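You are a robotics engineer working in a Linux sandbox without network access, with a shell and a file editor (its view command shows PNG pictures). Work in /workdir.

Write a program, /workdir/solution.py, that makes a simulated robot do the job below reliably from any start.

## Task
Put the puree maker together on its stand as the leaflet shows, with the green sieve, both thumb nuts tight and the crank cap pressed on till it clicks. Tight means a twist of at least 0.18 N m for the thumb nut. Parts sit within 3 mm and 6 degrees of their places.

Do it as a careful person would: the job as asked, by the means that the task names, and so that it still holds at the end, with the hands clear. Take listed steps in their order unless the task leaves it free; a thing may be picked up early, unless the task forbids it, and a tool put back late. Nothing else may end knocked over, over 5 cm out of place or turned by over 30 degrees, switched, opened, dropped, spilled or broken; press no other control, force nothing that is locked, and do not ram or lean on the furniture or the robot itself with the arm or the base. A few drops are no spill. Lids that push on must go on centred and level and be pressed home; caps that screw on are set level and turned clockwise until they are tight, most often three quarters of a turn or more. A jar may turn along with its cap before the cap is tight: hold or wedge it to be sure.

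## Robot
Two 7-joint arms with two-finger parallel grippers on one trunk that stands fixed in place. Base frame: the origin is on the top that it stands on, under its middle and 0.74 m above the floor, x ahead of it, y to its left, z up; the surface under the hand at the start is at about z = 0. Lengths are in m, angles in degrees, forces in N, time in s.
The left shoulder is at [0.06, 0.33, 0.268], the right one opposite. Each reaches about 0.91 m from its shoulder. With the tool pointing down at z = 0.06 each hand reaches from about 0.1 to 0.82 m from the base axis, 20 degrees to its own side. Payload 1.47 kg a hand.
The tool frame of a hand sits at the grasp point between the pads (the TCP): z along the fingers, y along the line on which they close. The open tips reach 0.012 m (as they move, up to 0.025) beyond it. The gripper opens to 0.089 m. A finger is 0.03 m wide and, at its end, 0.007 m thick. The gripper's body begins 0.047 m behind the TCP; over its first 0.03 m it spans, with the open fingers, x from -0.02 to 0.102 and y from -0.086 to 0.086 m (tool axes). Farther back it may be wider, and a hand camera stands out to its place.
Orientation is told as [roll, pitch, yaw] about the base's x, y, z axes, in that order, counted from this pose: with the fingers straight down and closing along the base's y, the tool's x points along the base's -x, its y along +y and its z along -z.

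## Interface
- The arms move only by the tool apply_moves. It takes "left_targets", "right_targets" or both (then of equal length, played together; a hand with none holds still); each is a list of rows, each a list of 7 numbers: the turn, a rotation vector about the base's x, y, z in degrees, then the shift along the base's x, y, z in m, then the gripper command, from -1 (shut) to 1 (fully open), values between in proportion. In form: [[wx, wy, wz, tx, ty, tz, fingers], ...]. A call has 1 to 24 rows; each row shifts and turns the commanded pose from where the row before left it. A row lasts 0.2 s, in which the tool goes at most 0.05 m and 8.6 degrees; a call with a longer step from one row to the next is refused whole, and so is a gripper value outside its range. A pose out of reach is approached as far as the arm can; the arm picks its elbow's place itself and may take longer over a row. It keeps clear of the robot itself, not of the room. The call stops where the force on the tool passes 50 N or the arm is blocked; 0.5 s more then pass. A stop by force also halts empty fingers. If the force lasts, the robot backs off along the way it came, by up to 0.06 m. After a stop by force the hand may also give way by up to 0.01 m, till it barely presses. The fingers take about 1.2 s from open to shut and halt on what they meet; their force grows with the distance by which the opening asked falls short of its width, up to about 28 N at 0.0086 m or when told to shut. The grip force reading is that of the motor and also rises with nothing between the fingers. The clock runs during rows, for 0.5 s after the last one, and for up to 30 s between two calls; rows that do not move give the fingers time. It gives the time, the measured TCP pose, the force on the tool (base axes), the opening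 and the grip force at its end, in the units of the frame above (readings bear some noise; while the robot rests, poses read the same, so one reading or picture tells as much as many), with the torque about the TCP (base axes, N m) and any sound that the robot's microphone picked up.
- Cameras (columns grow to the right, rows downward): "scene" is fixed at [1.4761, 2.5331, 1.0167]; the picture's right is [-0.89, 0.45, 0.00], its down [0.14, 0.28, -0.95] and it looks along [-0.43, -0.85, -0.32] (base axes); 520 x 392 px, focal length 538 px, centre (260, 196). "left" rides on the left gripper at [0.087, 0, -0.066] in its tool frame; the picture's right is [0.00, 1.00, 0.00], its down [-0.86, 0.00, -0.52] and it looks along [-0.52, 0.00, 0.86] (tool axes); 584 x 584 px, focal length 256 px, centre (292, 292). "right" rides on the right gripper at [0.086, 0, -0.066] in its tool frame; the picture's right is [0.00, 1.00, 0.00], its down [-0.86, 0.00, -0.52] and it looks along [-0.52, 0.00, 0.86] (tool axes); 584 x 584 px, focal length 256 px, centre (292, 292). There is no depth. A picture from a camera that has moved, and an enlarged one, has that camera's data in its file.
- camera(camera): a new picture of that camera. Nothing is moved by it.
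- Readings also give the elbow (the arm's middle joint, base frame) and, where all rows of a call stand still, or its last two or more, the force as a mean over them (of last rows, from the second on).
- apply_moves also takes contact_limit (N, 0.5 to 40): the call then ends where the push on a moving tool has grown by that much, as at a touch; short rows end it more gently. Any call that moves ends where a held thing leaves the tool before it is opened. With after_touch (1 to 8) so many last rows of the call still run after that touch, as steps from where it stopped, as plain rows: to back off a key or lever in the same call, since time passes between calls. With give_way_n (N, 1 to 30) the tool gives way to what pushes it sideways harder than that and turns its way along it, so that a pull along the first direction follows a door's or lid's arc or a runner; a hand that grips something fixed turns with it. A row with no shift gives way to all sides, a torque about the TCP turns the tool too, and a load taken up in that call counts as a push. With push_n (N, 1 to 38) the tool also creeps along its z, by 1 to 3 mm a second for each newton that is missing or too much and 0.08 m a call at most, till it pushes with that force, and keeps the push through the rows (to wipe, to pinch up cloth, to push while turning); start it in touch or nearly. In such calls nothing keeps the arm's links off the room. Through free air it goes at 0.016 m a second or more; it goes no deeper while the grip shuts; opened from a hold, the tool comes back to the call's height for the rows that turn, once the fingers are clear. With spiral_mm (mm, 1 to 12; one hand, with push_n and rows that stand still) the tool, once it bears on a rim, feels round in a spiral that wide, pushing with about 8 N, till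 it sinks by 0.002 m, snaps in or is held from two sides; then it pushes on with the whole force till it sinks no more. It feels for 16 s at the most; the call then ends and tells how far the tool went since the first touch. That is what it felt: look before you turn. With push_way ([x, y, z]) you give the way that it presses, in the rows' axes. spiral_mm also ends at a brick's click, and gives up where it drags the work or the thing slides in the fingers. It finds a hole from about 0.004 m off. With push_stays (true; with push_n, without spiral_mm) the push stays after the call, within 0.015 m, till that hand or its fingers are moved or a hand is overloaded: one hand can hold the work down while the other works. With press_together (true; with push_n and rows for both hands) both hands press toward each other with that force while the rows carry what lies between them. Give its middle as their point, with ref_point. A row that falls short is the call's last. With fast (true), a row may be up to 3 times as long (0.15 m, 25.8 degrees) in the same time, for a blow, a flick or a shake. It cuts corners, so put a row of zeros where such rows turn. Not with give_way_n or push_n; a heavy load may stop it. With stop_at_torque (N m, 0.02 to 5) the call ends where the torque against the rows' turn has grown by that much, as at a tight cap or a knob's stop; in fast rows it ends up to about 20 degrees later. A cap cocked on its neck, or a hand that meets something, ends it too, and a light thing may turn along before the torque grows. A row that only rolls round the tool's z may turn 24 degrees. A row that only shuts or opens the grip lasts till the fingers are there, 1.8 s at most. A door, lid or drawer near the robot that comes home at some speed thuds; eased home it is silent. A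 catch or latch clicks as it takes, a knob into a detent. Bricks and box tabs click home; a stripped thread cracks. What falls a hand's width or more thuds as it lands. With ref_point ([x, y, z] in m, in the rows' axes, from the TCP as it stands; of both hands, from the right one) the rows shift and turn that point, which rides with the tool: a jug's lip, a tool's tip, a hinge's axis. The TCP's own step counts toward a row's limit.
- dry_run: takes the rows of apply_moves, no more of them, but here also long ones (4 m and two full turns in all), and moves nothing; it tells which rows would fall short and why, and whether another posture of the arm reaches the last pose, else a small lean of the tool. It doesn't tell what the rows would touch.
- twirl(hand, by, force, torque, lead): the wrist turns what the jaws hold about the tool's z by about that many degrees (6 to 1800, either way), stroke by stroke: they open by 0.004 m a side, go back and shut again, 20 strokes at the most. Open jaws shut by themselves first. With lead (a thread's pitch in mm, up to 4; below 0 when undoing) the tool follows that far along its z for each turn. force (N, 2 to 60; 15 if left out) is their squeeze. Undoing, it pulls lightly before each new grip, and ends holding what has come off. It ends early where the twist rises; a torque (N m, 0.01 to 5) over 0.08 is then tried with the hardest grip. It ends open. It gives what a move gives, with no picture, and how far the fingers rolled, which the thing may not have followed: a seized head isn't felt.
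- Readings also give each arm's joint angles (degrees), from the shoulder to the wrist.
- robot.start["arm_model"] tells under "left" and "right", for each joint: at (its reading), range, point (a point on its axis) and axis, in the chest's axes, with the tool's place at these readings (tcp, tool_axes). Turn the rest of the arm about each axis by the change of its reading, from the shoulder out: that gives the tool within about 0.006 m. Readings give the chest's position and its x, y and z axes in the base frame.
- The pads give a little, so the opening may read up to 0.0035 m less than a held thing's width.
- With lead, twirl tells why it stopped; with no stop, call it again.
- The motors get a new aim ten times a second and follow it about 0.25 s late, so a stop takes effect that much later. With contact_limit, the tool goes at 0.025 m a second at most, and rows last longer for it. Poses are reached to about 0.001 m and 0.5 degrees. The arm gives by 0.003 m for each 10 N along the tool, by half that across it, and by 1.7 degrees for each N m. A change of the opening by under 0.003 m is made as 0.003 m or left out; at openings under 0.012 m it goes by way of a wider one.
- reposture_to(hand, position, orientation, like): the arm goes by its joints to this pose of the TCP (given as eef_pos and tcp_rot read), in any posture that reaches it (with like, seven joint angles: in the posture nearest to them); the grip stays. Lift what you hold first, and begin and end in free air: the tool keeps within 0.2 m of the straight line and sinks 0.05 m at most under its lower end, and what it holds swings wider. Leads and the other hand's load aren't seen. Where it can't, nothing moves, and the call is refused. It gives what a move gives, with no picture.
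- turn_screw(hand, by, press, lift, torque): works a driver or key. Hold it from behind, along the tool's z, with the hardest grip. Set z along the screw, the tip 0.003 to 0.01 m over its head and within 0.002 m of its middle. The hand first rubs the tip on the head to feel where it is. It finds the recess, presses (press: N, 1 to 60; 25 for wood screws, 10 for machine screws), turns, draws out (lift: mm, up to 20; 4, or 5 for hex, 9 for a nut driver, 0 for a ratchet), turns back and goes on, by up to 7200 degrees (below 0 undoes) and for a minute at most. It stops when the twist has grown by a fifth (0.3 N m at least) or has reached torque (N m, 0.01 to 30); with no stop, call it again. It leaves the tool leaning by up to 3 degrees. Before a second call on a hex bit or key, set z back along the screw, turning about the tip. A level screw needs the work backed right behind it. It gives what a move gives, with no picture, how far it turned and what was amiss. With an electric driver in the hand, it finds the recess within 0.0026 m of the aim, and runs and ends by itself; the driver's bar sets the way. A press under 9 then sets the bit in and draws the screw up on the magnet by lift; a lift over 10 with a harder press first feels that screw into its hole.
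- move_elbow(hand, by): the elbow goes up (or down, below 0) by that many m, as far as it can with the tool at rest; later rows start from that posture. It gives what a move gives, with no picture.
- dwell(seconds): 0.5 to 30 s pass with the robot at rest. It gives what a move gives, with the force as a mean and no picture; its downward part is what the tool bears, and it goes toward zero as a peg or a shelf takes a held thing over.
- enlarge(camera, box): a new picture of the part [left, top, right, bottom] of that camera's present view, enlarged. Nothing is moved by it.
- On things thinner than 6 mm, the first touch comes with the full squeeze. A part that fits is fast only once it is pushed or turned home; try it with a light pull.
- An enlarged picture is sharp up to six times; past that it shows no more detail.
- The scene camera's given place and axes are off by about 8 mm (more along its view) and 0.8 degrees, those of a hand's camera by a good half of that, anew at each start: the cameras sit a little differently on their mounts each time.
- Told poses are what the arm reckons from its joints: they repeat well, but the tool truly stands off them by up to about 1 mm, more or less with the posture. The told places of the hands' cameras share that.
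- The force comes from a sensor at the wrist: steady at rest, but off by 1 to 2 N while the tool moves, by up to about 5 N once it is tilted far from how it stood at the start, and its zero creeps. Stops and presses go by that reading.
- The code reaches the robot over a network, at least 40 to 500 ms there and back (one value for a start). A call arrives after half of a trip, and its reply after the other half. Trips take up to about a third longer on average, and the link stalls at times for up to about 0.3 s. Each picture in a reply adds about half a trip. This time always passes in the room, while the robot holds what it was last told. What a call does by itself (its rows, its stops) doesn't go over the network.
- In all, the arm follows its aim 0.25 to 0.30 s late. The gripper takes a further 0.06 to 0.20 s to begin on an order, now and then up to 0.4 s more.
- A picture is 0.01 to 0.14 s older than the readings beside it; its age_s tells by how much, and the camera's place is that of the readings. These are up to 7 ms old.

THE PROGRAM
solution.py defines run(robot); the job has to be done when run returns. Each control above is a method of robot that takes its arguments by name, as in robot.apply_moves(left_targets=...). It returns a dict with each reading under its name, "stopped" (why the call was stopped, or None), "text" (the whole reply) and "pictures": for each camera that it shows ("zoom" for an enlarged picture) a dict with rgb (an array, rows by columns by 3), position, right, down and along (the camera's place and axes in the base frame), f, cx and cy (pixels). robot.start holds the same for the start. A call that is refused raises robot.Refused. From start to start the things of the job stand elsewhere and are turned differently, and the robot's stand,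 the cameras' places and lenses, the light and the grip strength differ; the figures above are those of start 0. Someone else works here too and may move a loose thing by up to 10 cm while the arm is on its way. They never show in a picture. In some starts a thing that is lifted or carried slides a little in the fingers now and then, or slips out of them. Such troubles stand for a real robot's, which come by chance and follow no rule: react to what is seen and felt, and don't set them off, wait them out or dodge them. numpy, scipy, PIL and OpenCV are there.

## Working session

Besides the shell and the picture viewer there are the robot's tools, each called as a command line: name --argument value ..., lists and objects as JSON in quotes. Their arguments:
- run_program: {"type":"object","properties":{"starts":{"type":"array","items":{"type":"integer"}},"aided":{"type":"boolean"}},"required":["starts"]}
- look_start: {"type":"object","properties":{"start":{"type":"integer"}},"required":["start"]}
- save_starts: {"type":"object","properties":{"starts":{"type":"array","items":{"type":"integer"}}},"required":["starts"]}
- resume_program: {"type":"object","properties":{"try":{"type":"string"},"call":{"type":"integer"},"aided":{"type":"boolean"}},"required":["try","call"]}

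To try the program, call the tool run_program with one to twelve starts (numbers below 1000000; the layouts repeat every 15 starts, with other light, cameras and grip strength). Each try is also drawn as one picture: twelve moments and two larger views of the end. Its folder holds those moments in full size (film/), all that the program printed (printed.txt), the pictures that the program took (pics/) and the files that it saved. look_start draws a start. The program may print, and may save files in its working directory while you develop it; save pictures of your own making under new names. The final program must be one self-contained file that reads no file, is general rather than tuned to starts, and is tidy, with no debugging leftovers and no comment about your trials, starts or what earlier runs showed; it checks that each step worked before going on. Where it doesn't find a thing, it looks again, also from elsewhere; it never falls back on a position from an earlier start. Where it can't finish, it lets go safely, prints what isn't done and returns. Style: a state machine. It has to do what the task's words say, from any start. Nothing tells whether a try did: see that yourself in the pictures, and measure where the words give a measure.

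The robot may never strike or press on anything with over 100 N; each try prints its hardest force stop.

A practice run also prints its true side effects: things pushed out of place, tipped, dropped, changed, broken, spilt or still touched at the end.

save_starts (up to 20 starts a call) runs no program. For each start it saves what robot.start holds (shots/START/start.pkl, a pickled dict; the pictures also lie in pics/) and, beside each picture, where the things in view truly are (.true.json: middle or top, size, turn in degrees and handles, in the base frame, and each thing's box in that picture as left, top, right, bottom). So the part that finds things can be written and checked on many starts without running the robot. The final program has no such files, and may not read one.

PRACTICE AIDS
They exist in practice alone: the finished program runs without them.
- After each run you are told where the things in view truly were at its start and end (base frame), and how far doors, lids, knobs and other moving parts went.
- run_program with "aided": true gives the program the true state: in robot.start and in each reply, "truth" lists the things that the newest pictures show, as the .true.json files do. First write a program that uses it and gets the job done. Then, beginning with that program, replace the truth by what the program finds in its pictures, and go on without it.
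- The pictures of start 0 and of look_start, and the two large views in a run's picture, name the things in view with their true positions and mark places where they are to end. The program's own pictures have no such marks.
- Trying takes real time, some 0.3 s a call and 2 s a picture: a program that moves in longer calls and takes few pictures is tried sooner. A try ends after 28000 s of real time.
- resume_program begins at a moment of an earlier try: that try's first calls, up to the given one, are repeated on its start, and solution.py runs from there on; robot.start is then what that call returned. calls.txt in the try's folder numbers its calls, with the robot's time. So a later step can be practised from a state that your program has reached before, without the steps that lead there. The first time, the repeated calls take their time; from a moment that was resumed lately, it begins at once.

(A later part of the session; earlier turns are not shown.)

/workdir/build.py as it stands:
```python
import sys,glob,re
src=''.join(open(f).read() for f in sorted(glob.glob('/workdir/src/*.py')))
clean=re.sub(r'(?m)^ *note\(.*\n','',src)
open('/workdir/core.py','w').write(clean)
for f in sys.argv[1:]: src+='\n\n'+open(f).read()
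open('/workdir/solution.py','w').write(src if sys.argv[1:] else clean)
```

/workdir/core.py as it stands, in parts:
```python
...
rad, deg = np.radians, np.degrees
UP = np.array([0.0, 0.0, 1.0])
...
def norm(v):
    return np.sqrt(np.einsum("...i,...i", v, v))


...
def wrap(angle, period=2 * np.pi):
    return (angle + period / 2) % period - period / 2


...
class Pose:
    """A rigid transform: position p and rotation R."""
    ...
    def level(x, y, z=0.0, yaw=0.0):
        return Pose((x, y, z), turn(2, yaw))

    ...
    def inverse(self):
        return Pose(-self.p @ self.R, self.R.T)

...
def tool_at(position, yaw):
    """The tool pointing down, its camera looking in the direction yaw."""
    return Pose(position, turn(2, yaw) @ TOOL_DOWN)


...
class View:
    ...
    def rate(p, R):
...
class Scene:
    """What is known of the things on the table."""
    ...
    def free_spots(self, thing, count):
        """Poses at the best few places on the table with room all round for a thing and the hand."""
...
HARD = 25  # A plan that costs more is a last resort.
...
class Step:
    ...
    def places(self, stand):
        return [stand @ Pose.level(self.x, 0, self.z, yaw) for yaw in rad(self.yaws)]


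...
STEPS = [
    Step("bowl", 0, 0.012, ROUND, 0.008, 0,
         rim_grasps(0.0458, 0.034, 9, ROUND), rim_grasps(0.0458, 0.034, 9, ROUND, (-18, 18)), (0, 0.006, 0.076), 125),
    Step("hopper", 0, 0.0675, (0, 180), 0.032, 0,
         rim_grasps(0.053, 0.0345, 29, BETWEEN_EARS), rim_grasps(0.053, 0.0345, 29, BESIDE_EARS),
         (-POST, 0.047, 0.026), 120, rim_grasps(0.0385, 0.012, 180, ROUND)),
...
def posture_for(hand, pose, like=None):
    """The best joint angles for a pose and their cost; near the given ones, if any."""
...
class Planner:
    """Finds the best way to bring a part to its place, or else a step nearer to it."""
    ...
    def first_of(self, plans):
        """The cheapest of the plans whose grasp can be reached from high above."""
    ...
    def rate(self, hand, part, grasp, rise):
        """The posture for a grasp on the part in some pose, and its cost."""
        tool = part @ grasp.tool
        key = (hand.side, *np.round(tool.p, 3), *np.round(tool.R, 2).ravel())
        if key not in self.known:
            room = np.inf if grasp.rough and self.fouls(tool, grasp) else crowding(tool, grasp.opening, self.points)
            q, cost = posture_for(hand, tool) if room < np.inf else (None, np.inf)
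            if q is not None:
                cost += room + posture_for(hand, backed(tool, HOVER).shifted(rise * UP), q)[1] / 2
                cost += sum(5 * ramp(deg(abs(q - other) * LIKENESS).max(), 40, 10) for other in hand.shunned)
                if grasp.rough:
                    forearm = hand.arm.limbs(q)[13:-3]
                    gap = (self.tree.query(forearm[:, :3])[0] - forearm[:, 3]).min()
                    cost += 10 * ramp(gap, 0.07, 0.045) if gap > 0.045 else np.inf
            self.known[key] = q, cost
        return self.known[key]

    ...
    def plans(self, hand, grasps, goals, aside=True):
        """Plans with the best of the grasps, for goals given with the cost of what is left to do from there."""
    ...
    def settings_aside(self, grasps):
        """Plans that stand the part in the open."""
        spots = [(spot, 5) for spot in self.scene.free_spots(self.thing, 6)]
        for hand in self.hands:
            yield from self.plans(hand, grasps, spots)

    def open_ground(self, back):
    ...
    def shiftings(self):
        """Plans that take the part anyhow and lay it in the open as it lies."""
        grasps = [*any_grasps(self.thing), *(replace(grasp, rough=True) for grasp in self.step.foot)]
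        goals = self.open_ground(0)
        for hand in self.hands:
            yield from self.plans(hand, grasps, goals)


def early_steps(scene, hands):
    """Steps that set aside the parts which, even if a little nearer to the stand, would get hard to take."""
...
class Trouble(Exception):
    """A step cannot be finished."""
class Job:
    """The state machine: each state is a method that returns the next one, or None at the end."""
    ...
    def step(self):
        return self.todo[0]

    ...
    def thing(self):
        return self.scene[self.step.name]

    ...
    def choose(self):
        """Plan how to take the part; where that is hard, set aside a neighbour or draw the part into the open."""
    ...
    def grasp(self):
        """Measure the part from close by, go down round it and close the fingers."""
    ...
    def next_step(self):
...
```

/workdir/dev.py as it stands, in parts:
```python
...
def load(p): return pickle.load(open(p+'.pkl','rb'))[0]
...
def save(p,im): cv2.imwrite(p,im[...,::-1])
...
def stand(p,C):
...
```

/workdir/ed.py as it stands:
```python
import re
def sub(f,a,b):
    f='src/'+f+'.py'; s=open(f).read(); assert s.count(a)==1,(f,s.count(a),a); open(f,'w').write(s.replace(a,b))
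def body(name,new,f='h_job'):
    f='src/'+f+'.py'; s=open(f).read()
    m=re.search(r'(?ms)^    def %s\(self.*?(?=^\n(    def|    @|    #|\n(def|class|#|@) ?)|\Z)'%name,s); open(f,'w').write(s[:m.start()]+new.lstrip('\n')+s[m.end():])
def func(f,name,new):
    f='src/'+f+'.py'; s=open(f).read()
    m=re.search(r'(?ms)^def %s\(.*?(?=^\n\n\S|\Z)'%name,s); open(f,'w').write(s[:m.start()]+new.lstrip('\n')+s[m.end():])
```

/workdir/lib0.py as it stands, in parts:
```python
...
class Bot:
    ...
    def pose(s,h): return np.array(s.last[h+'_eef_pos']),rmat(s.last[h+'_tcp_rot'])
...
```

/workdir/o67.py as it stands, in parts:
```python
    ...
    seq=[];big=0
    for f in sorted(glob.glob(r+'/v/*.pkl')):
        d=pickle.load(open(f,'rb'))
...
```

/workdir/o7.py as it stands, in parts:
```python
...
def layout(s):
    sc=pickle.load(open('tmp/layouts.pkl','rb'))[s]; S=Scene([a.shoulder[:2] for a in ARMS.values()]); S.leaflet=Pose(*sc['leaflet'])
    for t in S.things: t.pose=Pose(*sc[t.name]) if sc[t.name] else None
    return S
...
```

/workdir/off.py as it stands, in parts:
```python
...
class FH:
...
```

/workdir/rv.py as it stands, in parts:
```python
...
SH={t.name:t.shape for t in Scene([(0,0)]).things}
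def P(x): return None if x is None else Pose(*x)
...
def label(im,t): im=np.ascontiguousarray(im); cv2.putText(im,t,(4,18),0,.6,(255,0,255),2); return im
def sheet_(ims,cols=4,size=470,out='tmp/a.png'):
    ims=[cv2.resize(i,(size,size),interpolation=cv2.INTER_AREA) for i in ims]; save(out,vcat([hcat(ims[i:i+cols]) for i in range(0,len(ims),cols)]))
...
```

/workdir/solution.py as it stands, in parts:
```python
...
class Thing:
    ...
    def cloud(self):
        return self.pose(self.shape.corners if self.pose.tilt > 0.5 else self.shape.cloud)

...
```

```bash
cd /workdir && export OMP_NUM_THREADS=1 && cat > o68.py <<'E'
from rv import *
L={}
for r in sorted(glob.glob('runs/03[2346]_*'))[::-1]:
    s=int(r.split('start')[1])%15
    if s in L: continue
    for f in sorted(glob.glob(r+'/v/*.pkl')):
        d=pickle.load(open(f,'rb'))
        if d['step'] and d['stand'] is not None and all(v[0] is not None for v in d['things'].values()):
            L[s]=({k:P(v[0]) for k,v in d['things'].items()},P(d['leaflet'])); break
print(sorted(L))
pickle.dump({s:({k:(p.p,p.R) for k,p in T.items()},(l.p,l.R)) for s,(T,l) in L.items()},open('tmp/layouts.pkl','wb'))
im=np.full((900,1500,3),255,np.uint8)
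px=lambda p:(int(750+p[0]*900),int(480-p[1]*900))
col=dict(zip(L[0][0],[(0,200,150),(0,0,255),(150,150,150),(230,200,0),(0,160,0),(255,0,0),(0,200,255),(0,0,0),(255,100,100),(120,60,0),(120,60,0),(255,0,255)]))
for s,(T,l) in sorted(L.items()):
    st=T['stand']; inv=st.inverse(); print(s,st.p[:2].round(3),round(deg(st.yaw)),'leaf',inv(l.p)[:2].round(2),round(deg(wrap(l.yaw-st.yaw))))
    for k,p in T.items():
        q=inv(p.p); cv2.circle(im,px(q),5,col[k],-1); cv2.putText(im,str(s),px(q),0,.4,col[k],1)
    cv2.circle(im,px(inv(l.p)),8,(0,0,0),1)
    for a in ARMS.values(): cv2.circle(im,px(inv(a.shoulder)),60,(200,200,200),1)
    cv2.circle(im,px(inv([0,0,0])),30,(100,100,100),1)
for i,(k,c) in enumerate(col.items()): cv2.putText(im,k,(10,20+20*i),0,.6,c,2)
save('tmp/a.png',im)
E
python3 o68.py
```

```text
[0, 1, 2, 3, 4, 5, 6, 7, 8, 9, 10, 11, 12, 13, 14]
0 [0.307 0.195] -135 leaf [-0.02  0.24] 84
1 [ 0.301 -0.188] -45 leaf [-0.04  0.23] 90
2 [0.308 0.195] -135 leaf [-0.09  0.26] 88
3 [0.23  0.205] -90 leaf [0.05 0.27] 85
4 [ 0.3   -0.187] -45 leaf [0.01 0.24] 86
5 [0.308 0.194] -135 leaf [-0.05  0.21] 91
6 [ 0.3   -0.188] -45 leaf [-0.02  0.26] 95
7 [ 0.3   -0.188] -45 leaf [0.11 0.23] 93
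8 [0.18  0.105] -90 leaf [0.08 0.26] 93
9 [0.308 0.194] -135 leaf [-0.04  0.26] 92
10 [0.307 0.195] -135 leaf [-0.06  0.27] 95
11 [0.307 0.195] -135 leaf [-0.06  0.25] 98
12 [ 0.3   -0.187] -45 leaf [0.05 0.23] 90
13 [0.23  0.105] -90 leaf [-0.08  0.24] 91
14 [0.307 0.195] -135 leaf [-0.    0.23] 97
```

View /workdir/tmp/a.png

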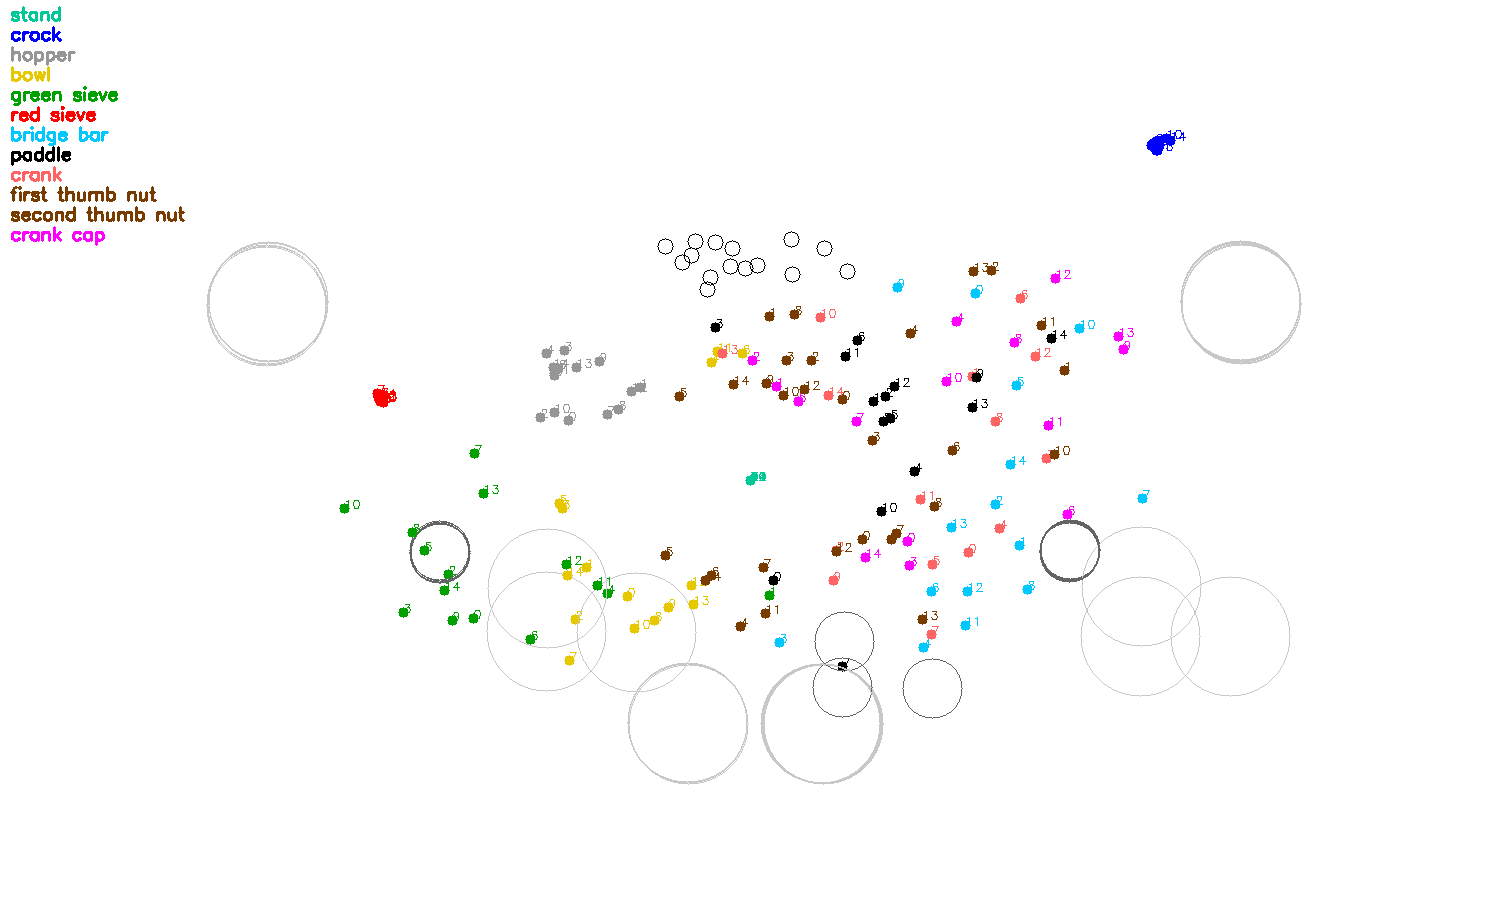

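```bash
cd /workdir && export OMP_NUM_THREADS=1 && cat > o69.py <<'E'
# planner through the whole job on drawn layouts
from rv import *
from multiprocessing import Pool
L={s:({k:Pose(*p) for k,p in T.items()},Pose(*l)) for s,(T,l) in pickle.load(open('tmp/layouts.pkl','rb')).items()}
FEET=[a.shoulder[:2] for a in ARMS.values()]
LOOSE=[s.name for s in STEPS]
def gaps(T,leaf):
    C={k:p(SH[k].cloud)[:,:2] for k,p in T.items()}
    g=min(cKDTree(C[a]).query(C[b])[0].min() for a in LOOSE for b in LOOSE if a<b)
    allc=np.concatenate([C[k] for k in LOOSE])
    return dict(part=g,stand=cKDTree(C['stand']).query(allc)[0].min(),foot=min(norm(allc-f).min() for f in FEET),mast=norm(allc).min(),
        leaf=-leaf.inverse()(np.c_[allc,0*allc[:,0]])[abs(leaf.inverse()(np.c_[allc,0*allc[:,0]])[:,1])<.21][:,0].max(),
        reach=max(min(norm(T[k].p[:2]-f) for f in FEET) for k in LOOSE),back=min(T[k].p[0] for k in LOOSE))
STANCES=[(.3075,.195,-135),(.3,-.188,-45)]*3+[(.23,.205,-90),(.18,.105,-90),(.23,.105,-90),(.18,.205,-90),(.23,.005,-90),(.18,.005,-90),(.28,.105,-90),(.23,-.095,-90)]
def drawn(seed):
    rng=np.random.default_rng(seed); x,y,a=STANCES[seed%len(STANCES)]; st=Pose.level(x,y,0,rad(a))
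    rel=lambda s,p:L[s][0]['stand'].inverse()@p
    leaf=st@Pose.level(rng.uniform(-.1,.11),rng.uniform(.21,.27),0,rad(rng.uniform(82,98)))
    while True:
        T={'stand':st,'crock':st@rel(0,L[0][0]['crock']),'red sieve':st@rel(0,L[0][0]['red sieve'])}
        for k in ['hopper']+[k for k in LOOSE if k!='hopper']:
            for _ in range(300):
                s=rng.integers(15); p=st((rel(s,L[s][0][k]).p+np.r_[rng.normal(0,.035,2),0])); p=Pose.level(p[0],p[1],0,rng.uniform(0,6.28))
                c=p(SH[k].cloud)*(1,1,0); l=leaf.inverse()(c)
                if (min(norm(c[:,:2]-f).min() for f in FEET)>.085 and norm(c).min()>.055 and p.p[0]>0 and not ((l[:,0]>-.02)&(abs(l[:,1])<.23)).any()
                    and (norm(np.maximum(0,abs(st.inverse()(c)[:,:2])-(.115,.065))).min()>.02)
                    and all(cKDTree(q(SH[o].cloud)[:,:2]).query(c[:,:2])[0].min()>.02 and norm(q.p-p.p)>min(.04,SH[o].radius)+.02 and (o not in('hopper','bowl','red sieve','green sieve') or norm(c-q.p).min()>.05) for o,q in T.items() if o!='stand')):
                    T[k]=p; break
        if len(T)==12: return T,leaf
def build(T,leaf):
    j=Job.__new__(Job); j.hands=[FH(k) for k in ARMS]; j.scene=sc=Scene(FEET); sc.leaflet=leaf
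    for t in sc.things: t.pose=T[t.name]
    for h in j.hands: h.stand=T['stand']
    j.todo=list(STEPS); j.set_aside=[]; j.plan=j.held=None; j.tries=j.doubts=0
    return j
def one(seed):
    T,leaf=drawn(seed) if seed>=100 else L[seed]; j=build(T,leaf); sc=j.scene; out=[]; worst=0; t0=time.process_time()
    for h in j.hands:
        o=sc.stand.pose.p-h.arm.shoulder
        cs=[posture_for(h,tool_at(sc.stand.pose.p+z*UP,np.arctan2(o[1],o[0])+np.pi+rad(way)))[1] for way,z in ((-120,.34),(-120,.3),(-40,.21),(40,.3),(120,.21))]
        if max(cs)>12: out.append(f'CAL {h.side} {np.round(cs)}')
    j.todo[:0]=early_steps(sc,j.hands); state=j.choose
    try:
        while state:
            if state==j.choose: state=j.choose()
            elif state==j.next_step: state=j.next_step()
            elif state==j.approach:
                p=j.plan; worst=max(worst,p.cost)
                if p.aside or p.cost>9: out.append(f"{j.step.name.split()[-1]} {'rough' if p.grasp.rough else 'aside' if p.aside else ''} {p.cost:.0f}")
                j.thing.pose=p.goal
                if p.aside: state=j.choose if j.step.yaws else j.next_step
                else: j.thing.mounted=True; state=j.next_step
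            else: raise Trouble('no plan')
    except Trouble as e: out.append(f'FAIL {j.step.name} {e}'); worst=99
    return seed,T['stand'].p[:2].round(2).tolist(),round(worst,1),out,round(time.process_time()-t0)
if __name__=='__main__':
    if sys.argv[1]=='gaps':
        for s in range(15): print(s,{k:round(float(v),3) for k,v in gaps(*L[s]).items()})
    else:
        for r in Pool(2).imap(one,range(int(sys.argv[1]),int(sys.argv[2]))): print(*r,flush=True)
E
python3 o69.py gaps; time python3 o69.py 0 15
```

```text
0 {'part': 0.025, 'stand': 0.001, 'foot': 0.129, 'mast': 0.1, 'leaf': 0.121, 'reach': 0.439, 'back': 0.078}
1 {'part': 0.053, 'stand': 0.001, 'foot': 0.128, 'mast': 0.114, 'leaf': 0.029, 'reach': 0.574, 'back': 0.104}
2 {'part': 0.04, 'stand': 0.003, 'foot': 0.177, 'mast': 0.075, 'leaf': 0.107, 'reach': 0.463, 'back': 0.094}
3 {'part': 0.035, 'stand': 0.008, 'foot': 0.11, 'mast': 0.108, 'leaf': 0.067, 'reach': 0.35, 'back': 0.05}
4 {'part': 0.027, 'stand': 0.016, 'foot': 0.109, 'mast': 0.151, 'leaf': 0.049, 'reach': 0.538, 'back': 0.098}
5 {'part': 0.029, 'stand': 0.006, 'foot': 0.154, 'mast': 0.099, 'leaf': 0.028, 'reach': 0.489, 'back': 0.098}
6 {'part': 0.041, 'stand': 0.026, 'foot': 0.152, 'mast': 0.1, 'leaf': 0.051, 'reach': 0.599, 'back': 0.003}
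7 {'part': 0.05, 'stand': 0.001, 'foot': 0.098, 'mast': 0.074, 'leaf': 0.156, 'reach': 0.564, 'back': 0.016}
8 {'part': 0.059, 'stand': 0.0, 'foot': 0.074, 'mast': 0.163, 'leaf': 0.058, 'reach': 0.41, 'back': 0.024}
9 {'part': 0.054, 'stand': 0.027, 'foot': 0.129, 'mast': 0.181, 'leaf': 0.046, 'reach': 0.473, 'back': 0.116}
10 {'part': 0.033, 'stand': 0.001, 'foot': 0.155, 'mast': 0.095, 'leaf': 0.08, 'reach': 0.581, 'back': 0.088}
11 {'part': 0.035, 'stand': 0.029, 'foot': 0.122, 'mast': 0.114, 'leaf': 0.044, 'reach': 0.488, 'back': 0.023}
12 {'part': 0.046, 'stand': 0.001, 'foot': 0.104, 'mast': 0.1, 'leaf': 0.051, 'reach': 0.642, 'back': 0.09}
13 {'part': 0.053, 'stand': 0.014, 'foot': 0.117, 'mast': 0.103, 'leaf': 0.049, 'reach': 0.446, 'back': 0.077}
14 {'part': 0.047, 'stand': 0.018, 'foot': 0.178, 'mast': 0.086, 'leaf': 0.02, 'reach': 0.495, 'back': 0.116}
0 [0.31, 0.19] 8.0 ['paddle aside 7', 'nut aside 8', 'crank aside 8'] 27
1 [0.3, -0.19] 6.7 ['sieve aside 7', 'cap aside 7'] 20
2 [0.31, 0.19] 6.9 ['bar aside 5', 'crank aside 7'] 17
3 [0.23, 0.2] 9.1 ['nut aside 9'] 16
4 [0.3, -0.19] 7.8 ['nut aside 8'] 8
5 [0.31, 0.19] 8.8 ['nut aside 8', 'cap aside 9', 'nut aside 7'] 18
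6 [0.3, -0.19] 6.9 ['nut aside 7'] 10
7 [0.3, -0.19] 9.6 ['nut aside 7', 'cap aside 10'] 16
8 [0.18, 0.1] 8.7 ['bar aside 9'] 8
9 [0.31, 0.19] 8.0 ['crank aside 7', 'nut aside 7', 'cap aside 8'] 17
10 [0.31, 0.19] 5.7 ['nut aside 6'] 8
11 [0.31, 0.2] 8.1 ['nut aside 8'] 9
12 [0.3, -0.19] 11.8 ['nut aside 12', 'nut aside 7'] 12
13 [0.23, 0.11] 6.9 [] 7
14 [0.31, 0.2] 7.0 ['nut aside 6', 'nut aside 7', 'crank aside 5'] 19
real	1m56.875s
user	3m18.841s
sys	0m13.562s
```

```bash
cd /workdir && export OMP_NUM_THREADS=1 && sed -i 's/for f in FEET)>.085 and norm(c).min()>.055/for f in FEET)>.074 and norm(c).min()>.065/; s/-(.115,.065))).min()>.02)/-(.09,.04))).min()>.026)/; s/query(c\[:,:2\])\[0\].min()>.02 and/query(c[:,:2])[0].min()>.025 and/' o69.py && python3 o69.py 100 240 > tmp/o69.txt 2>&1; cat tmp/o69.txt | awk '$4>14 || /FAIL|CAL|rough/' | cut -c1-220; wc -l tmp/o69.txt
```

```text
Still running in the background as job /tmp/bash_jobs.1000/04d436f694a0 (pid 21023).
```

```bash
cat /tmp/bash_jobs.1000/04d436f694a0/stdout /tmp/bash_jobs.1000/04d436f694a0/stderr
```

```text
107 [0.18, 0.2] 18.1 ['nut aside 18', 'nut aside 9'] 9
108 [0.23, 0.0] 19.0 ['bar aside 7', 'cap aside 19'] 18
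132 [0.23, 0.2] 14.9 ['nut aside 15'] 9
143 [0.3, -0.19] 14.8 ['nut aside 15', 'bar aside 8', 'cap aside 6'] 17
151 [0.18, 0.0] 15.7 ['nut aside 16', 'crank aside 7', 'cap aside 12'] 9
158 [0.31, 0.2] 14.6 ['nut aside 15', 'crank aside 7', 'cap aside 11'] 15
161 [0.18, 0.1] 14.7 ['sieve aside 9', 'nut aside 15', 'crank aside 8'] 15
174 [0.23, 0.2] 14.3 ['nut aside 14', 'cap aside 7'] 10
209 [0.23, -0.1] 11.1 ['cap aside 11', 'nut rough 8', 'crank aside 8'] 17
235 [0.18, 0.0] 99 ['nut aside 9', 'nut aside 9', 'bar aside 7', 'bar aside 6', 'bar aside 6', 'bar aside 6', 'bar aside 6', 'bar aside 6', 'bar aside 6', 'bar aside 6', 'bar aside 6', 'bar aside 6', 'bar aside 6', 'bar 
140 tmp/o69.txt
```

```bash
cd /workdir && export OMP_NUM_THREADS=1 && cat > o70.py <<'E'
from o69 import *
# least cost of putting each part on the stand from an easy spot, by stance
for x,y,a in STANCES[:2]+STANCES[6:]+[(.18,-.095,-90),(.28,.005,-90),(.28,.205,-90),(.33,.105,-90)]:
    st=Pose.level(x,y,0,rad(a)); T,leaf=L[0]; rel=lambda p:st@T['stand'].inverse()@p
    j=build({k:rel(p) for k,p in T.items()},rel(leaf)); sc=j.scene; out=[]
    for s in STEPS: sc[s.name].pose=None
    for s in STEPS:
        pl=None
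        sc[s.name].pose=st; pl=Planner(s,sc,j.hands)
        out.append(min(pl.rate(h,g,gr,0)[1] for h in j.hands for g in s.places(st)[:6] for gr in s.grasps))
        sc[s.name].pose=s.places(st)[0]
    print((x,y,a),np.round(out,1))
E
python3 o70.py; awk '{print gsub(/aside/,"aside")}' tmp/o69.txt | sort -n | uniq -c | xargs; grep -E "('[a-z]+ aside) [0-9]+', \1" tmp/o69.txt | grep -v "nut aside [0-9]*', 'nut" | cut -c1-200
```

```text
(0.3075, 0.195, -135) [0.  0.  1.2 0.  0.  0.  0.  0.  0. ]
(0.3, -0.188, -45) [0.  0.  1.2 0.  0.  0.  0.  0.  0. ]
(0.23, 0.205, -90) [0.  0.  1.2 0.  0.  1.1 0.  0.1 0. ]
(0.18, 0.105, -90) [0.  0.1 1.3 0.  0.  0.9 0.  0.  0. ]
(0.23, 0.105, -90) [0.  0.1 1.2 0.  0.  0.  0.  0.  0. ]
(0.18, 0.205, -90) [0.  0.  2.8 0.  0.  3.4 0.  0.8 0.3]
(0.23, 0.005, -90) [0.1 0.1 1.2 0.  0.  0.  0.  0.  0. ]
(0.18, 0.005, -90) [0.  0.1 1.2 0.  0.  0.  0.  0.  0. ]
(0.28, 0.105, -90) [0.  0.  1.2 0.  0.  0.  0.  0.  0. ]
(0.23, -0.095, -90) [0.  0.1 1.2 0.  0.  0.  0.  0.  0. ]
(0.18, -0.095, -90) [0.  0.1 1.2 0.  0.  0.  0.1 0.  0. ]
(0.28, 0.005, -90) [0.  0.1 1.2 0.  0.  0.  0.  0.  0. ]
(0.28, 0.205, -90) [0.  0.1 1.2 0.  0.  0.  0.  0.  0. ]
(0.33, 0.105, -90) [0.  0.  1.2 0.  0.  0.  0.  0.  0. ]
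23 0 52 1 38 2 20 3 5 4 1 5 1 32
```

```bash
cd /workdir && export OMP_NUM_THREADS=1 && cat > o71.py <<'E'
from o69 import *
_best=Planner.best
def best(self):
    p=_best(self)
    if self.step.name=='bridge bar' and self.step.yaws:
        d=sorted([pl for h in self.hands for pl in self.plans(h,self.step.grasps,[(g,0) for g in self.step.places(h.stand)],False)],key=lambda p:p.cost)
        print('at',self.thing.pose.p[:2],round(deg(self.thing.pose.yaw)),'direct',[(q.hand.side,round(q.cost,1),round(self.rate(q.hand,self.thing.pose,q.grasp,.08)[1],1),round(self.rate(q.hand,q.goal,q.grasp,0)[1],1)) for q in d[:3]],'->',p and (round(p.cost,1),p.aside,p.goal.p[:2]))
        best.n+=1
        if best.n>6: sys.exit()
    return p
best.n=0
Planner.best=best
print(one(int(sys.argv[1])))
E
python3 o71.py 235
```

```text
at [ 0.2541 -0.3683] 108 direct [('left', np.float64(3.7), np.float64(3.0), np.float64(0.0)), ('left', np.float64(4.9), np.float64(3.0), np.float64(0.7)), ('left', np.float64(7.7), np.float64(6.5), np.float64(0.0))] -> (np.float64(3.7), False, array([0.18 , 0.005]))
at [ 0.2556 -0.3761] 108 direct [('right', np.float64(16.1), np.float64(14.5), np.float64(0.0)), ('right', np.float64(16.3), np.float64(14.6), np.float64(0.4)), ('right', np.float64(16.5), np.float64(14.6), np.float64(0.0))] -> (np.float64(6.5), True, array([ 0.24, -0.36]))
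at [ 0.24 -0.36] 135 direct [('right', np.float64(18.2), np.float64(16.9), np.float64(0.0)), ('right', np.float64(19.0), np.float64(16.9), np.float64(0.4)), ('left', np.float64(19.5), np.float64(18.7), np.float64(0.0))] -> (np.float64(6.4), True, array([ 0.24, -0.36]))
at [ 0.24 -0.36] 135 direct [('right', np.float64(18.2), np.float64(16.9), np.float64(0.0)), ('right', np.float64(19.0), np.float64(16.9), np.float64(0.4)), ('left', np.float64(19.5), np.float64(18.7), np.float64(0.0))] -> (np.float64(6.4), True, array([ 0.24, -0.36]))
at [ 0.24 -0.36] 135 direct [('right', np.float64(18.2), np.float64(16.9), np.float64(0.0)), ('right', np.float64(19.0), np.float64(16.9), np.float64(0.4)), ('left', np.float64(19.5), np.float64(18.7), np.float64(0.0))] -> (np.float64(6.4), True, array([ 0.24, -0.36]))
at [ 0.24 -0.36] 135 direct [('right', np.float64(18.2), np.float64(16.9), np.float64(0.0)), ('right', np.float64(19.0), np.float64(16.9), np.float64(0.4)), ('left', np.float64(19.5), np.float64(18.7), np.float64(0.0))] -> (np.float64(6.4), True, array([ 0.24, -0.36]))
at [ 0.24 -0.36] 135 direct [('right', np.float64(18.2), np.float64(16.9), np.float64(0.0)), ('right', np.float64(19.0), np.float64(16.9), np.float64(0.4)), ('left', np.float64(19.5), np.float64(18.7), np.float64(0.0))] -> (np.float64(6.4), True, array([ 0.24, -0.36]))
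```

```bash
cd /workdir && export OMP_NUM_THREADS=1 && python3 o69.py 0 15 > tmp/o69_real_old.txt & cd /workdir && sleep 8 && python3 - <<'E'
from ed import *
sub('g_plan','''        """Plans that stand the part in the open."""
        spots = [(spot, 5) for spot in self.scene.free_spots(self.thing, 6)]
        for hand in self.hands:
            yield from self.plans(hand, grasps, spots)
''','''        """Plans that stand the part in the open, with the cost of bringing it to its place from there."""
        ways = [(hand, grasp, grasp.cost + min(
            (self.rate(hand, place, grasp, 0)[1] for place in self.step.places(hand.stand)), default=0))
            for hand, grasp in product(self.hands, self.step.grasps) if not grasp.cost]
        spots = [(spot, min(HARD, *(4.5 + cost + self.rate(hand, spot, grasp, 0)[1] for hand, grasp, cost in ways)))
                 for spot in self.scene.free_spots(self.thing, 6)]
        for hand in self.hands:
            yield from self.plans(hand, grasps, spots)
''')
E
wait; cat tmp/o69_real_old.txt | wc -l
```

```text
15
```

```bash
cd /workdir && export OMP_NUM_THREADS=1 && python3 - <<'E'
from ed import *
sub('g_plan','''        ways = [(hand, grasp, grasp.cost + min(
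            (self.rate(hand, place, grasp, 0)[1] for place in self.step.places(hand.stand)), default=0))
            for hand, grasp in product(self.hands, self.step.grasps) if not grasp.cost]
        spots = [(spot, min(HARD, *(4.5 + cost + self.rate(hand, spot, grasp, 0)[1] for hand, grasp, cost in ways)))
                 for spot in self.scene.free_spots(self.thing, 6)]
        for hand in self.hands:
''','''        def least(hand, poses, grasp):
            return min((self.rate(hand, pose, grasp, 0)[1] for pose in poses), default=0)

        ways = [(hand, grasp, 4.5 + grasp.cost + least(hand, self.step.places(hand.stand), grasp))
                for hand, grasp in product(self.hands, self.step.grasps)]
        spots = [(spot, min(HARD, *(cost + least(hand, [spot], grasp) for hand, grasp, cost in ways)))
                 for spot in self.scene.free_spots(self.thing, 6)]
        for hand in self.hands:
''')
sub('g_plan','key = (hand.side, *np.round','key = (hand.side, grasp.rough, *np.round')
E
python3 build.py; python3 o69.py 0 15 > tmp/o69_real_new.txt; paste -d'\n' tmp/o69_real_old.txt tmp/o69_real_new.txt; python3 o69.py 235 236
```

```text
0 [0.31, 0.19] 8.0 ['paddle aside 7', 'nut aside 8', 'crank aside 8'] 19
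0 [0.31, 0.19] 7.5 ['paddle aside 6', 'nut aside 7', 'crank aside 7'] 21
1 [0.3, -0.19] 6.7 ['sieve aside 7', 'cap aside 7'] 12
1 [0.3, -0.19] 6.6 ['sieve aside 7', 'cap aside 6'] 23
2 [0.31, 0.19] 6.9 ['bar aside 5', 'crank aside 7'] 10
2 [0.31, 0.19] 6.5 ['bar aside 5', 'crank aside 6'] 11
3 [0.23, 0.2] 9.1 ['nut aside 9'] 12
3 [0.23, 0.2] 8.6 ['nut aside 9'] 10
4 [0.3, -0.19] 7.8 ['nut aside 8'] 8
4 [0.3, -0.19] 7.3 ['nut aside 7'] 9
5 [0.31, 0.19] 8.8 ['nut aside 8', 'cap aside 9', 'nut aside 7'] 12
5 [0.31, 0.19] 8.3 ['nut aside 8', 'cap aside 8', 'nut aside 7'] 15
6 [0.3, -0.19] 6.9 ['nut aside 7'] 9
6 [0.3, -0.19] 6.4 ['nut aside 6'] 10
7 [0.3, -0.19] 9.6 ['nut aside 7', 'cap aside 10'] 18
7 [0.3, -0.19] 9.1 ['nut aside 6', 'cap aside 9'] 18
8 [0.18, 0.1] 8.7 ['bar aside 9'] 7
8 [0.18, 0.1] 8.2 ['bar aside 8'] 15
9 [0.31, 0.19] 8.0 ['crank aside 7', 'nut aside 7', 'cap aside 8'] 15
9 [0.31, 0.19] 7.5 ['crank aside 6', 'nut aside 7', 'cap aside 7'] 16
10 [0.31, 0.19] 5.7 ['nut aside 6'] 8
10 [0.31, 0.19] 8.2 ['nut aside 8'] 6
11 [0.31, 0.2] 8.1 ['nut aside 8'] 10
11 [0.31, 0.2] 7.6 ['nut aside 8'] 10
12 [0.3, -0.19] 11.8 ['nut aside 12', 'nut aside 7'] 11
12 [0.3, -0.19] 11.4 ['nut aside 11', 'nut aside 6'] 15
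13 [0.23, 0.11] 6.9 [] 6
13 [0.23, 0.11] 6.9 [] 8
14 [0.31, 0.2] 7.0 ['nut aside 6', 'nut aside 7', 'crank aside 5'] 19
14 [0.31, 0.2] 6.6 ['nut aside 5', 'nut aside 7', 'crank aside 5'] 23
235 [0.18, 0.0] 8.6 ['nut aside 8', 'nut aside 9', 'bar aside 6', 'crank aside 8'] 26
```

```bash
cd /workdir && export OMP_NUM_THREADS=1 && cat > o72.py <<'E'
from o69 import *
for seed in map(int,sys.argv[1:]):
    T,leaf=drawn(seed); j=build(T,leaf); sc=j.scene
    for s in STEPS[5:]:
        p=Planner(replace(s,yaws=()),sc,j.hands).best()
        if p is None or p.cost>12:
            c=T[s.name].p; near=sorted((round(float(norm(t.cloud[:,:2]-c[:2]).min()),3),t.name) for t in sc.things if t.name!=s.name)[:2]
            print(seed,s.name,p and round(p.cost,1),c[:2],'foot',round(min(norm(c[:2]-f) for f in FEET),3),'mast',round(norm(c),3),'stand',T['stand'].inverse()(c)[:2],'leaf',leaf.inverse()(c)[:2],near)
E
python3 o72.py 107 108 132 143 151 158 161 174
```

```text
107 second thumb nut 17.6 [0.0873 0.2052] foot 0.128 mast 0.223 stand [-0.0002 -0.0927] leaf [-0.3314  0.0367] [(0.028, 'stand'), (0.119, 'first thumb nut')]
132 first thumb nut 14.4 [0.1492 0.2407] foot 0.126 mast 0.283 stand [-0.0357 -0.0808] leaf [-0.3406 -0.0111] [(0.016, 'stand'), (0.179, 'second thumb nut')]
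143 first thumb nut 14.3 [ 0.1931 -0.2137] foot 0.177 mast 0.288 stand [-0.0574 -0.0937] leaf [-0.3623  0.0448] [(0.029, 'stand'), (0.07, 'bridge bar')]
151 first thumb nut 15.2 [0.0931 0.0317] foot 0.3 mast 0.098 stand [-0.0267 -0.0869] leaf [-0.3162  0.0485] [(0.022, 'stand'), (0.168, 'bowl')]
151 crank cap None [ 0.2626 -0.0261] foot 0.365 mast 0.264 stand [0.0311 0.0826] leaf [-0.1504 -0.019 ] [(0.018, 'stand'), (0.039, 'paddle')]
158 first thumb nut 14.1 [0.2192 0.2227] foot 0.192 mast 0.312 stand [ 0.0429 -0.082 ] leaf [-0.337   0.0696] [(0.017, 'stand'), (0.106, 'crank')]
161 first thumb nut 13.4 [0.0757 0.1915] foot 0.14 mast 0.206 stand [-0.0865 -0.1043] leaf [-0.3629  0.0585] [(0.039, 'stand'), (0.201, 'green sieve')]
174 first thumb nut 13.8 [0.0842 0.242 ] foot 0.091 mast 0.256 stand [-0.037  -0.1458] leaf [-0.3876  0.1773] [(0.077, 'paddle'), (0.081, 'stand')]
```

```bash
cd /workdir && export OMP_NUM_THREADS=1 && python3 o69.py 240 440 > tmp/o69b.txt 2>&1; cat tmp/o69b.txt | awk '$4>16 || /FAIL|CAL|rough|Error/' | cut -c1-220; wc -l tmp/o69b.txt; awk '{print gsub(/aside/,"aside")}' tmp/o69b.txt | sort -n | uniq -c | xargs
```

```text
Still running in the background as job /tmp/bash_jobs.1000/b5fafff32b87 (pid 21248).
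```

```bash
cat /tmp/bash_jobs.1000/b5fafff32b87/stdout /tmp/bash_jobs.1000/b5fafff32b87/stderr; cd /workdir; awk '{print int($4/2)*2}' tmp/o69b.txt | sort -n | uniq -c | xargs
```

```text
241 [0.3, -0.19] 17.9 ['nut rough 18'] 14
263 [0.18, 0.0] 22.3 ['nut aside 22', 'bar aside 6'] 8
273 [0.18, 0.1] 99 ['bar aside 6', 'FAIL second thumb nut no plan'] 13
276 [0.23, 0.0] 16.5 ['nut aside 17', 'crank aside 9', 'sieve aside 9'] 20
282 [0.31, 0.2] 17.8 ['bar aside 18', 'nut aside 8', 'cap aside 6'] 10
284 [0.31, 0.2] 16.7 ['crank rough 17', 'cap rough 9'] 17
305 [0.18, 0.0] 99 ['cap aside 16', 'FAIL first thumb nut no plan'] 13
330 [0.23, 0.1] 24.8 ['bar aside 6', 'nut rough 25', 'nut aside 8'] 21
408 [0.31, 0.2] 19.5 ['cap aside 8', 'nut aside 19', 'nut aside 6'] 15
412 [0.23, 0.2] 99 ['FAIL first thumb nut no plan'] 9
431 [0.18, 0.0] 17.0 ['sieve  11', 'bar aside 6', 'nut aside 17', 'crank aside 5', 'cap aside 8'] 24
200 tmp/o69b.txt
43 0 71 1 51 2 31 3 4 4
3 0 6 2 29 4 71 6 47 8 25 10 5 12 3 14 5 16 1 18 1 22 1 24 3 98
```

```bash
cd /workdir && export OMP_NUM_THREADS=1 && python3 o72.py 241 263 273 282 284 305 330 408 412; cat > o73.py <<'E'
from o69 import *
# real layouts: distance of the parts' middles from the arms' feet, the mast and the plate
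for s,(T,l) in sorted(L.items()):
    st=T['stand']
    f=min((round(float(norm(T[k].p[:2]-f)),3),k) for k in LOOSE for f in FEET); m=min((round(float(norm(T[k].p[:2])),3),k) for k in LOOSE)
    pl=sorted((round(float(norm(np.maximum(0,abs(st.inverse()(T[k](SH[k].cloud))[:,:2])-(.09,.04))).min()-.025),3),k) for k in LOOSE)[:2]
    print(s,f,m,pl)
E
python3 o73.py
```

```text
241 second thumb nut None [ 0.2795 -0.287 ] foot 0.224 mast 0.401 stand [ 0.0555 -0.0844] leaf [-0.3223 -0.088 ] [(0.02, 'stand'), (0.065, 'bowl')]
263 second thumb nut 22.3 [ 0.088  -0.0711] foot 0.26 mast 0.113 stand [ 0.0761 -0.092 ] leaf [-0.2945 -0.141 ] [(0.027, 'stand'), (0.093, 'bridge bar')]
273 second thumb nut None [0.1337 0.2494] foot 0.109 mast 0.283 stand [-0.1444 -0.0463] leaf [-0.3009  0.0983] [(0.031, 'stand'), (0.097, 'bowl')]
284 crank None [0.0975 0.2352] foot 0.102 mast 0.255 stand [ 0.1201 -0.177 ] leaf [-0.3905 -0.0764] [(0.092, 'bridge bar'), (0.108, 'second thumb nut')]
284 crank cap None [ 0.0933 -0.2501] foot 0.086 mast 0.267 stand [0.4662 0.1633] leaf [-0.0605 -0.4323] [(0.133, 'paddle'), (0.137, 'crock')]
305 first thumb nut None [0.0931 0.0248] foot 0.307 mast 0.096 stand [-0.0198 -0.0869] leaf [-0.3395  0.0649] [(0.022, 'stand'), (0.061, 'bowl')]
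305 crank cap 16.3 [ 0.1327 -0.3829] foot 0.09 mast 0.405 stand [ 0.3879 -0.0473] leaf [-0.2936 -0.3423] [(0.05, 'bridge bar'), (0.068, 'crank')]
330 first thumb nut 26.7 [0.1474 0.1886] foot 0.166 mast 0.239 stand [-0.0836 -0.0826] leaf [-0.3294  0.221 ] [(0.018, 'stand'), (0.163, 'green sieve')]
412 first thumb nut None [0.1391 0.2661] foot 0.102 mast 0.3 stand [-0.0611 -0.0909] leaf [-0.3397  0.0768] [(0.026, 'stand'), (0.161, 'second thumb nut')]
0 (0.167, 'paddle') (0.112, 'crank') [(-0.006, 'hopper'), (0.004, 'second thumb nut')]
1 (0.169, 'green sieve') (0.164, 'bowl') [(-0.025, 'hopper'), (0.011, 'paddle')]
2 (0.193, 'crank') (0.097, 'bridge bar') [(0.002, 'crank'), (0.02, 'paddle')]
3 (0.16, 'bridge bar') (0.139, 'crank cap') [(0.007, 'second thumb nut'), (0.037, 'bridge bar')]
4 (0.123, 'second thumb nut') (0.192, 'green sieve') [(0.015, 'bowl'), (0.033, 'paddle')]
5 (0.215, 'crank') (0.154, 'crank') [(0.006, 'second thumb nut'), (0.01, 'crank cap')]
6 (0.166, 'first thumb nut') (0.141, 'green sieve') [(0.026, 'bowl'), (0.028, 'first thumb nut')]
7 (0.147, 'bowl') (0.115, 'green sieve') [(-0.013, 'hopper'), (0.001, 'crank cap')]
8 (0.124, 'bowl') (0.18, 'first thumb nut') [(-0.021, 'hopper'), (0.002, 'paddle')]
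9 (0.141, 'crank cap') (0.198, 'second thumb nut') [(0.027, 'bowl'), (0.028, 'first thumb nut')]
10 (0.182, 'bridge bar') (0.109, 'first thumb nut') [(-0.004, 'paddle'), (0.015, 'second thumb nut')]
11 (0.136, 'first thumb nut') (0.141, 'crank cap') [(0.028, 'bowl'), (0.043, 'paddle')]
12 (0.154, 'bowl') (0.141, 'green sieve') [(-0.025, 'hopper'), (0.001, 'second thumb nut')]
13 (0.167, 'bowl') (0.117, 'second thumb nut') [(0.014, 'bridge bar'), (0.024, 'bowl')]
14 (0.191, 'crank cap') (0.118, 'bridge bar') [(0.017, 'crank'), (0.024, 'crank cap')]
```

```bash
cd /workdir && export OMP_NUM_THREADS=1 && cat > o74.py <<'E'
from o69 import *
for seed,name in [(241,'second'),(273,'second'),(305,'first'),(412,'first'),(330,'first'),(263,'second')]:
    T,leaf=drawn(seed); j=build(T,leaf); sc=j.scene
    s=next(s for s in STEPS if s.name.startswith(name)); pl=Planner(replace(s,yaws=()),sc,j.hands)
    p=pl.first_of(pl.shiftings()); print(seed,p and (round(p.cost,1),p.hand.side,round(deg(np.arccos(-(sc[s.name].pose@p.grasp.tool).R[2,2])))))
E
python3 o74.py
```

```text
241 (np.float64(3.6), 'left', 0)
273 None
305 (np.float64(7.2), 'left', 15)
412 None
330 (np.float64(7.6), 'right', 15)
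263 (np.float64(5.4), 'right', 15)
```

```bash
cd /workdir && export OMP_NUM_THREADS=1 && grep -n "def choose" -A22 src/h_job.py && grep -n "def early_steps" -A20 src/g_plan.py && cat t_nut.py
```

```text
232:    def choose(self):
233-        """Plan how to take the part; where that is hard, set aside a neighbour or draw the part into the open."""
234-        self.count_try(self.step.name)
235-        if self.thing.pose is None:
236-            return self.search
237-        planner = Planner(self.step, self.scene, self.hands)
238-        self.plan = planner.best()
239-        if self.plan is None or self.plan.cost > HARD:
240-            if not self.step.yaws:
241-                return self.next_step
242-            if self.make_room():
243-                return self.choose
244-            self.plan = planner.first_of(planner.shiftings()) or self.plan
245-        return self.approach if self.plan else self.search
246-
247-    def make_room(self):
248-        """Put first a step that sets aside a neighbour of the part, each at most once; False if there is none."""
249-        def gap(step):
250-            other = self.scene[step.name]
251-            if other is self.thing or other.pose is None or other.mounted or other in self.set_aside:
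252-                return np.inf
253-            return norm(other.cloud - self.thing.middle).min()
254-
317:def early_steps(scene, hands):
318-    """Steps that set aside the parts which, even if a little nearer to the stand, would get hard to take."""
319-    def cost(step, scene):
320-        plan = Planner(step, scene, hands).best()
321-        return plan.cost if plan else 100
322-
323-    later, steps = copy(scene), []
324-    later.things = [copy(thing) for thing in scene.things]
325-    for step in STEPS:
326-        aside, thing = replace(step, yaws=()), later[step.name]
327-        if thing.pose:
328-            thing.pose = thing.pose.shifted(0.008 * unit(scene.stand.pose.p - thing.pose.p))
329-            if (delayed := cost(step, later)) > 9 and cost(aside, scene) < delayed - 1.5:
330-                steps.append(aside)
331-        thing.pose = step.places(scene.stand.pose)[0]
332-    return steps
333-
334-
335-def carry_paths(plan, start, end, held, shape, points):
336-    """Ways for the tool from above start to above end that keep hand and part clear, low ones first.
337-
# let the first nut go just above its stud, once
_done=set(); _touch=Hand.touch
def _touch2(h,goal,gently=False):
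    j=_JOB[0]
    import sys
    if sys._getframe(1).f_code.co_name=='seat' and 'nut' in j.step.name and j.step.name not in _done and not j.plan.aside:
        _done.add(j.step.name); h.move(h.pose.shifted(-(0.012 if 'first' in j.step.name else 0.004)*UP)); h.set_opening(.047); note('DROPPED'); return False
    return _touch(h,goal,gently)
Hand.touch=_touch2
```

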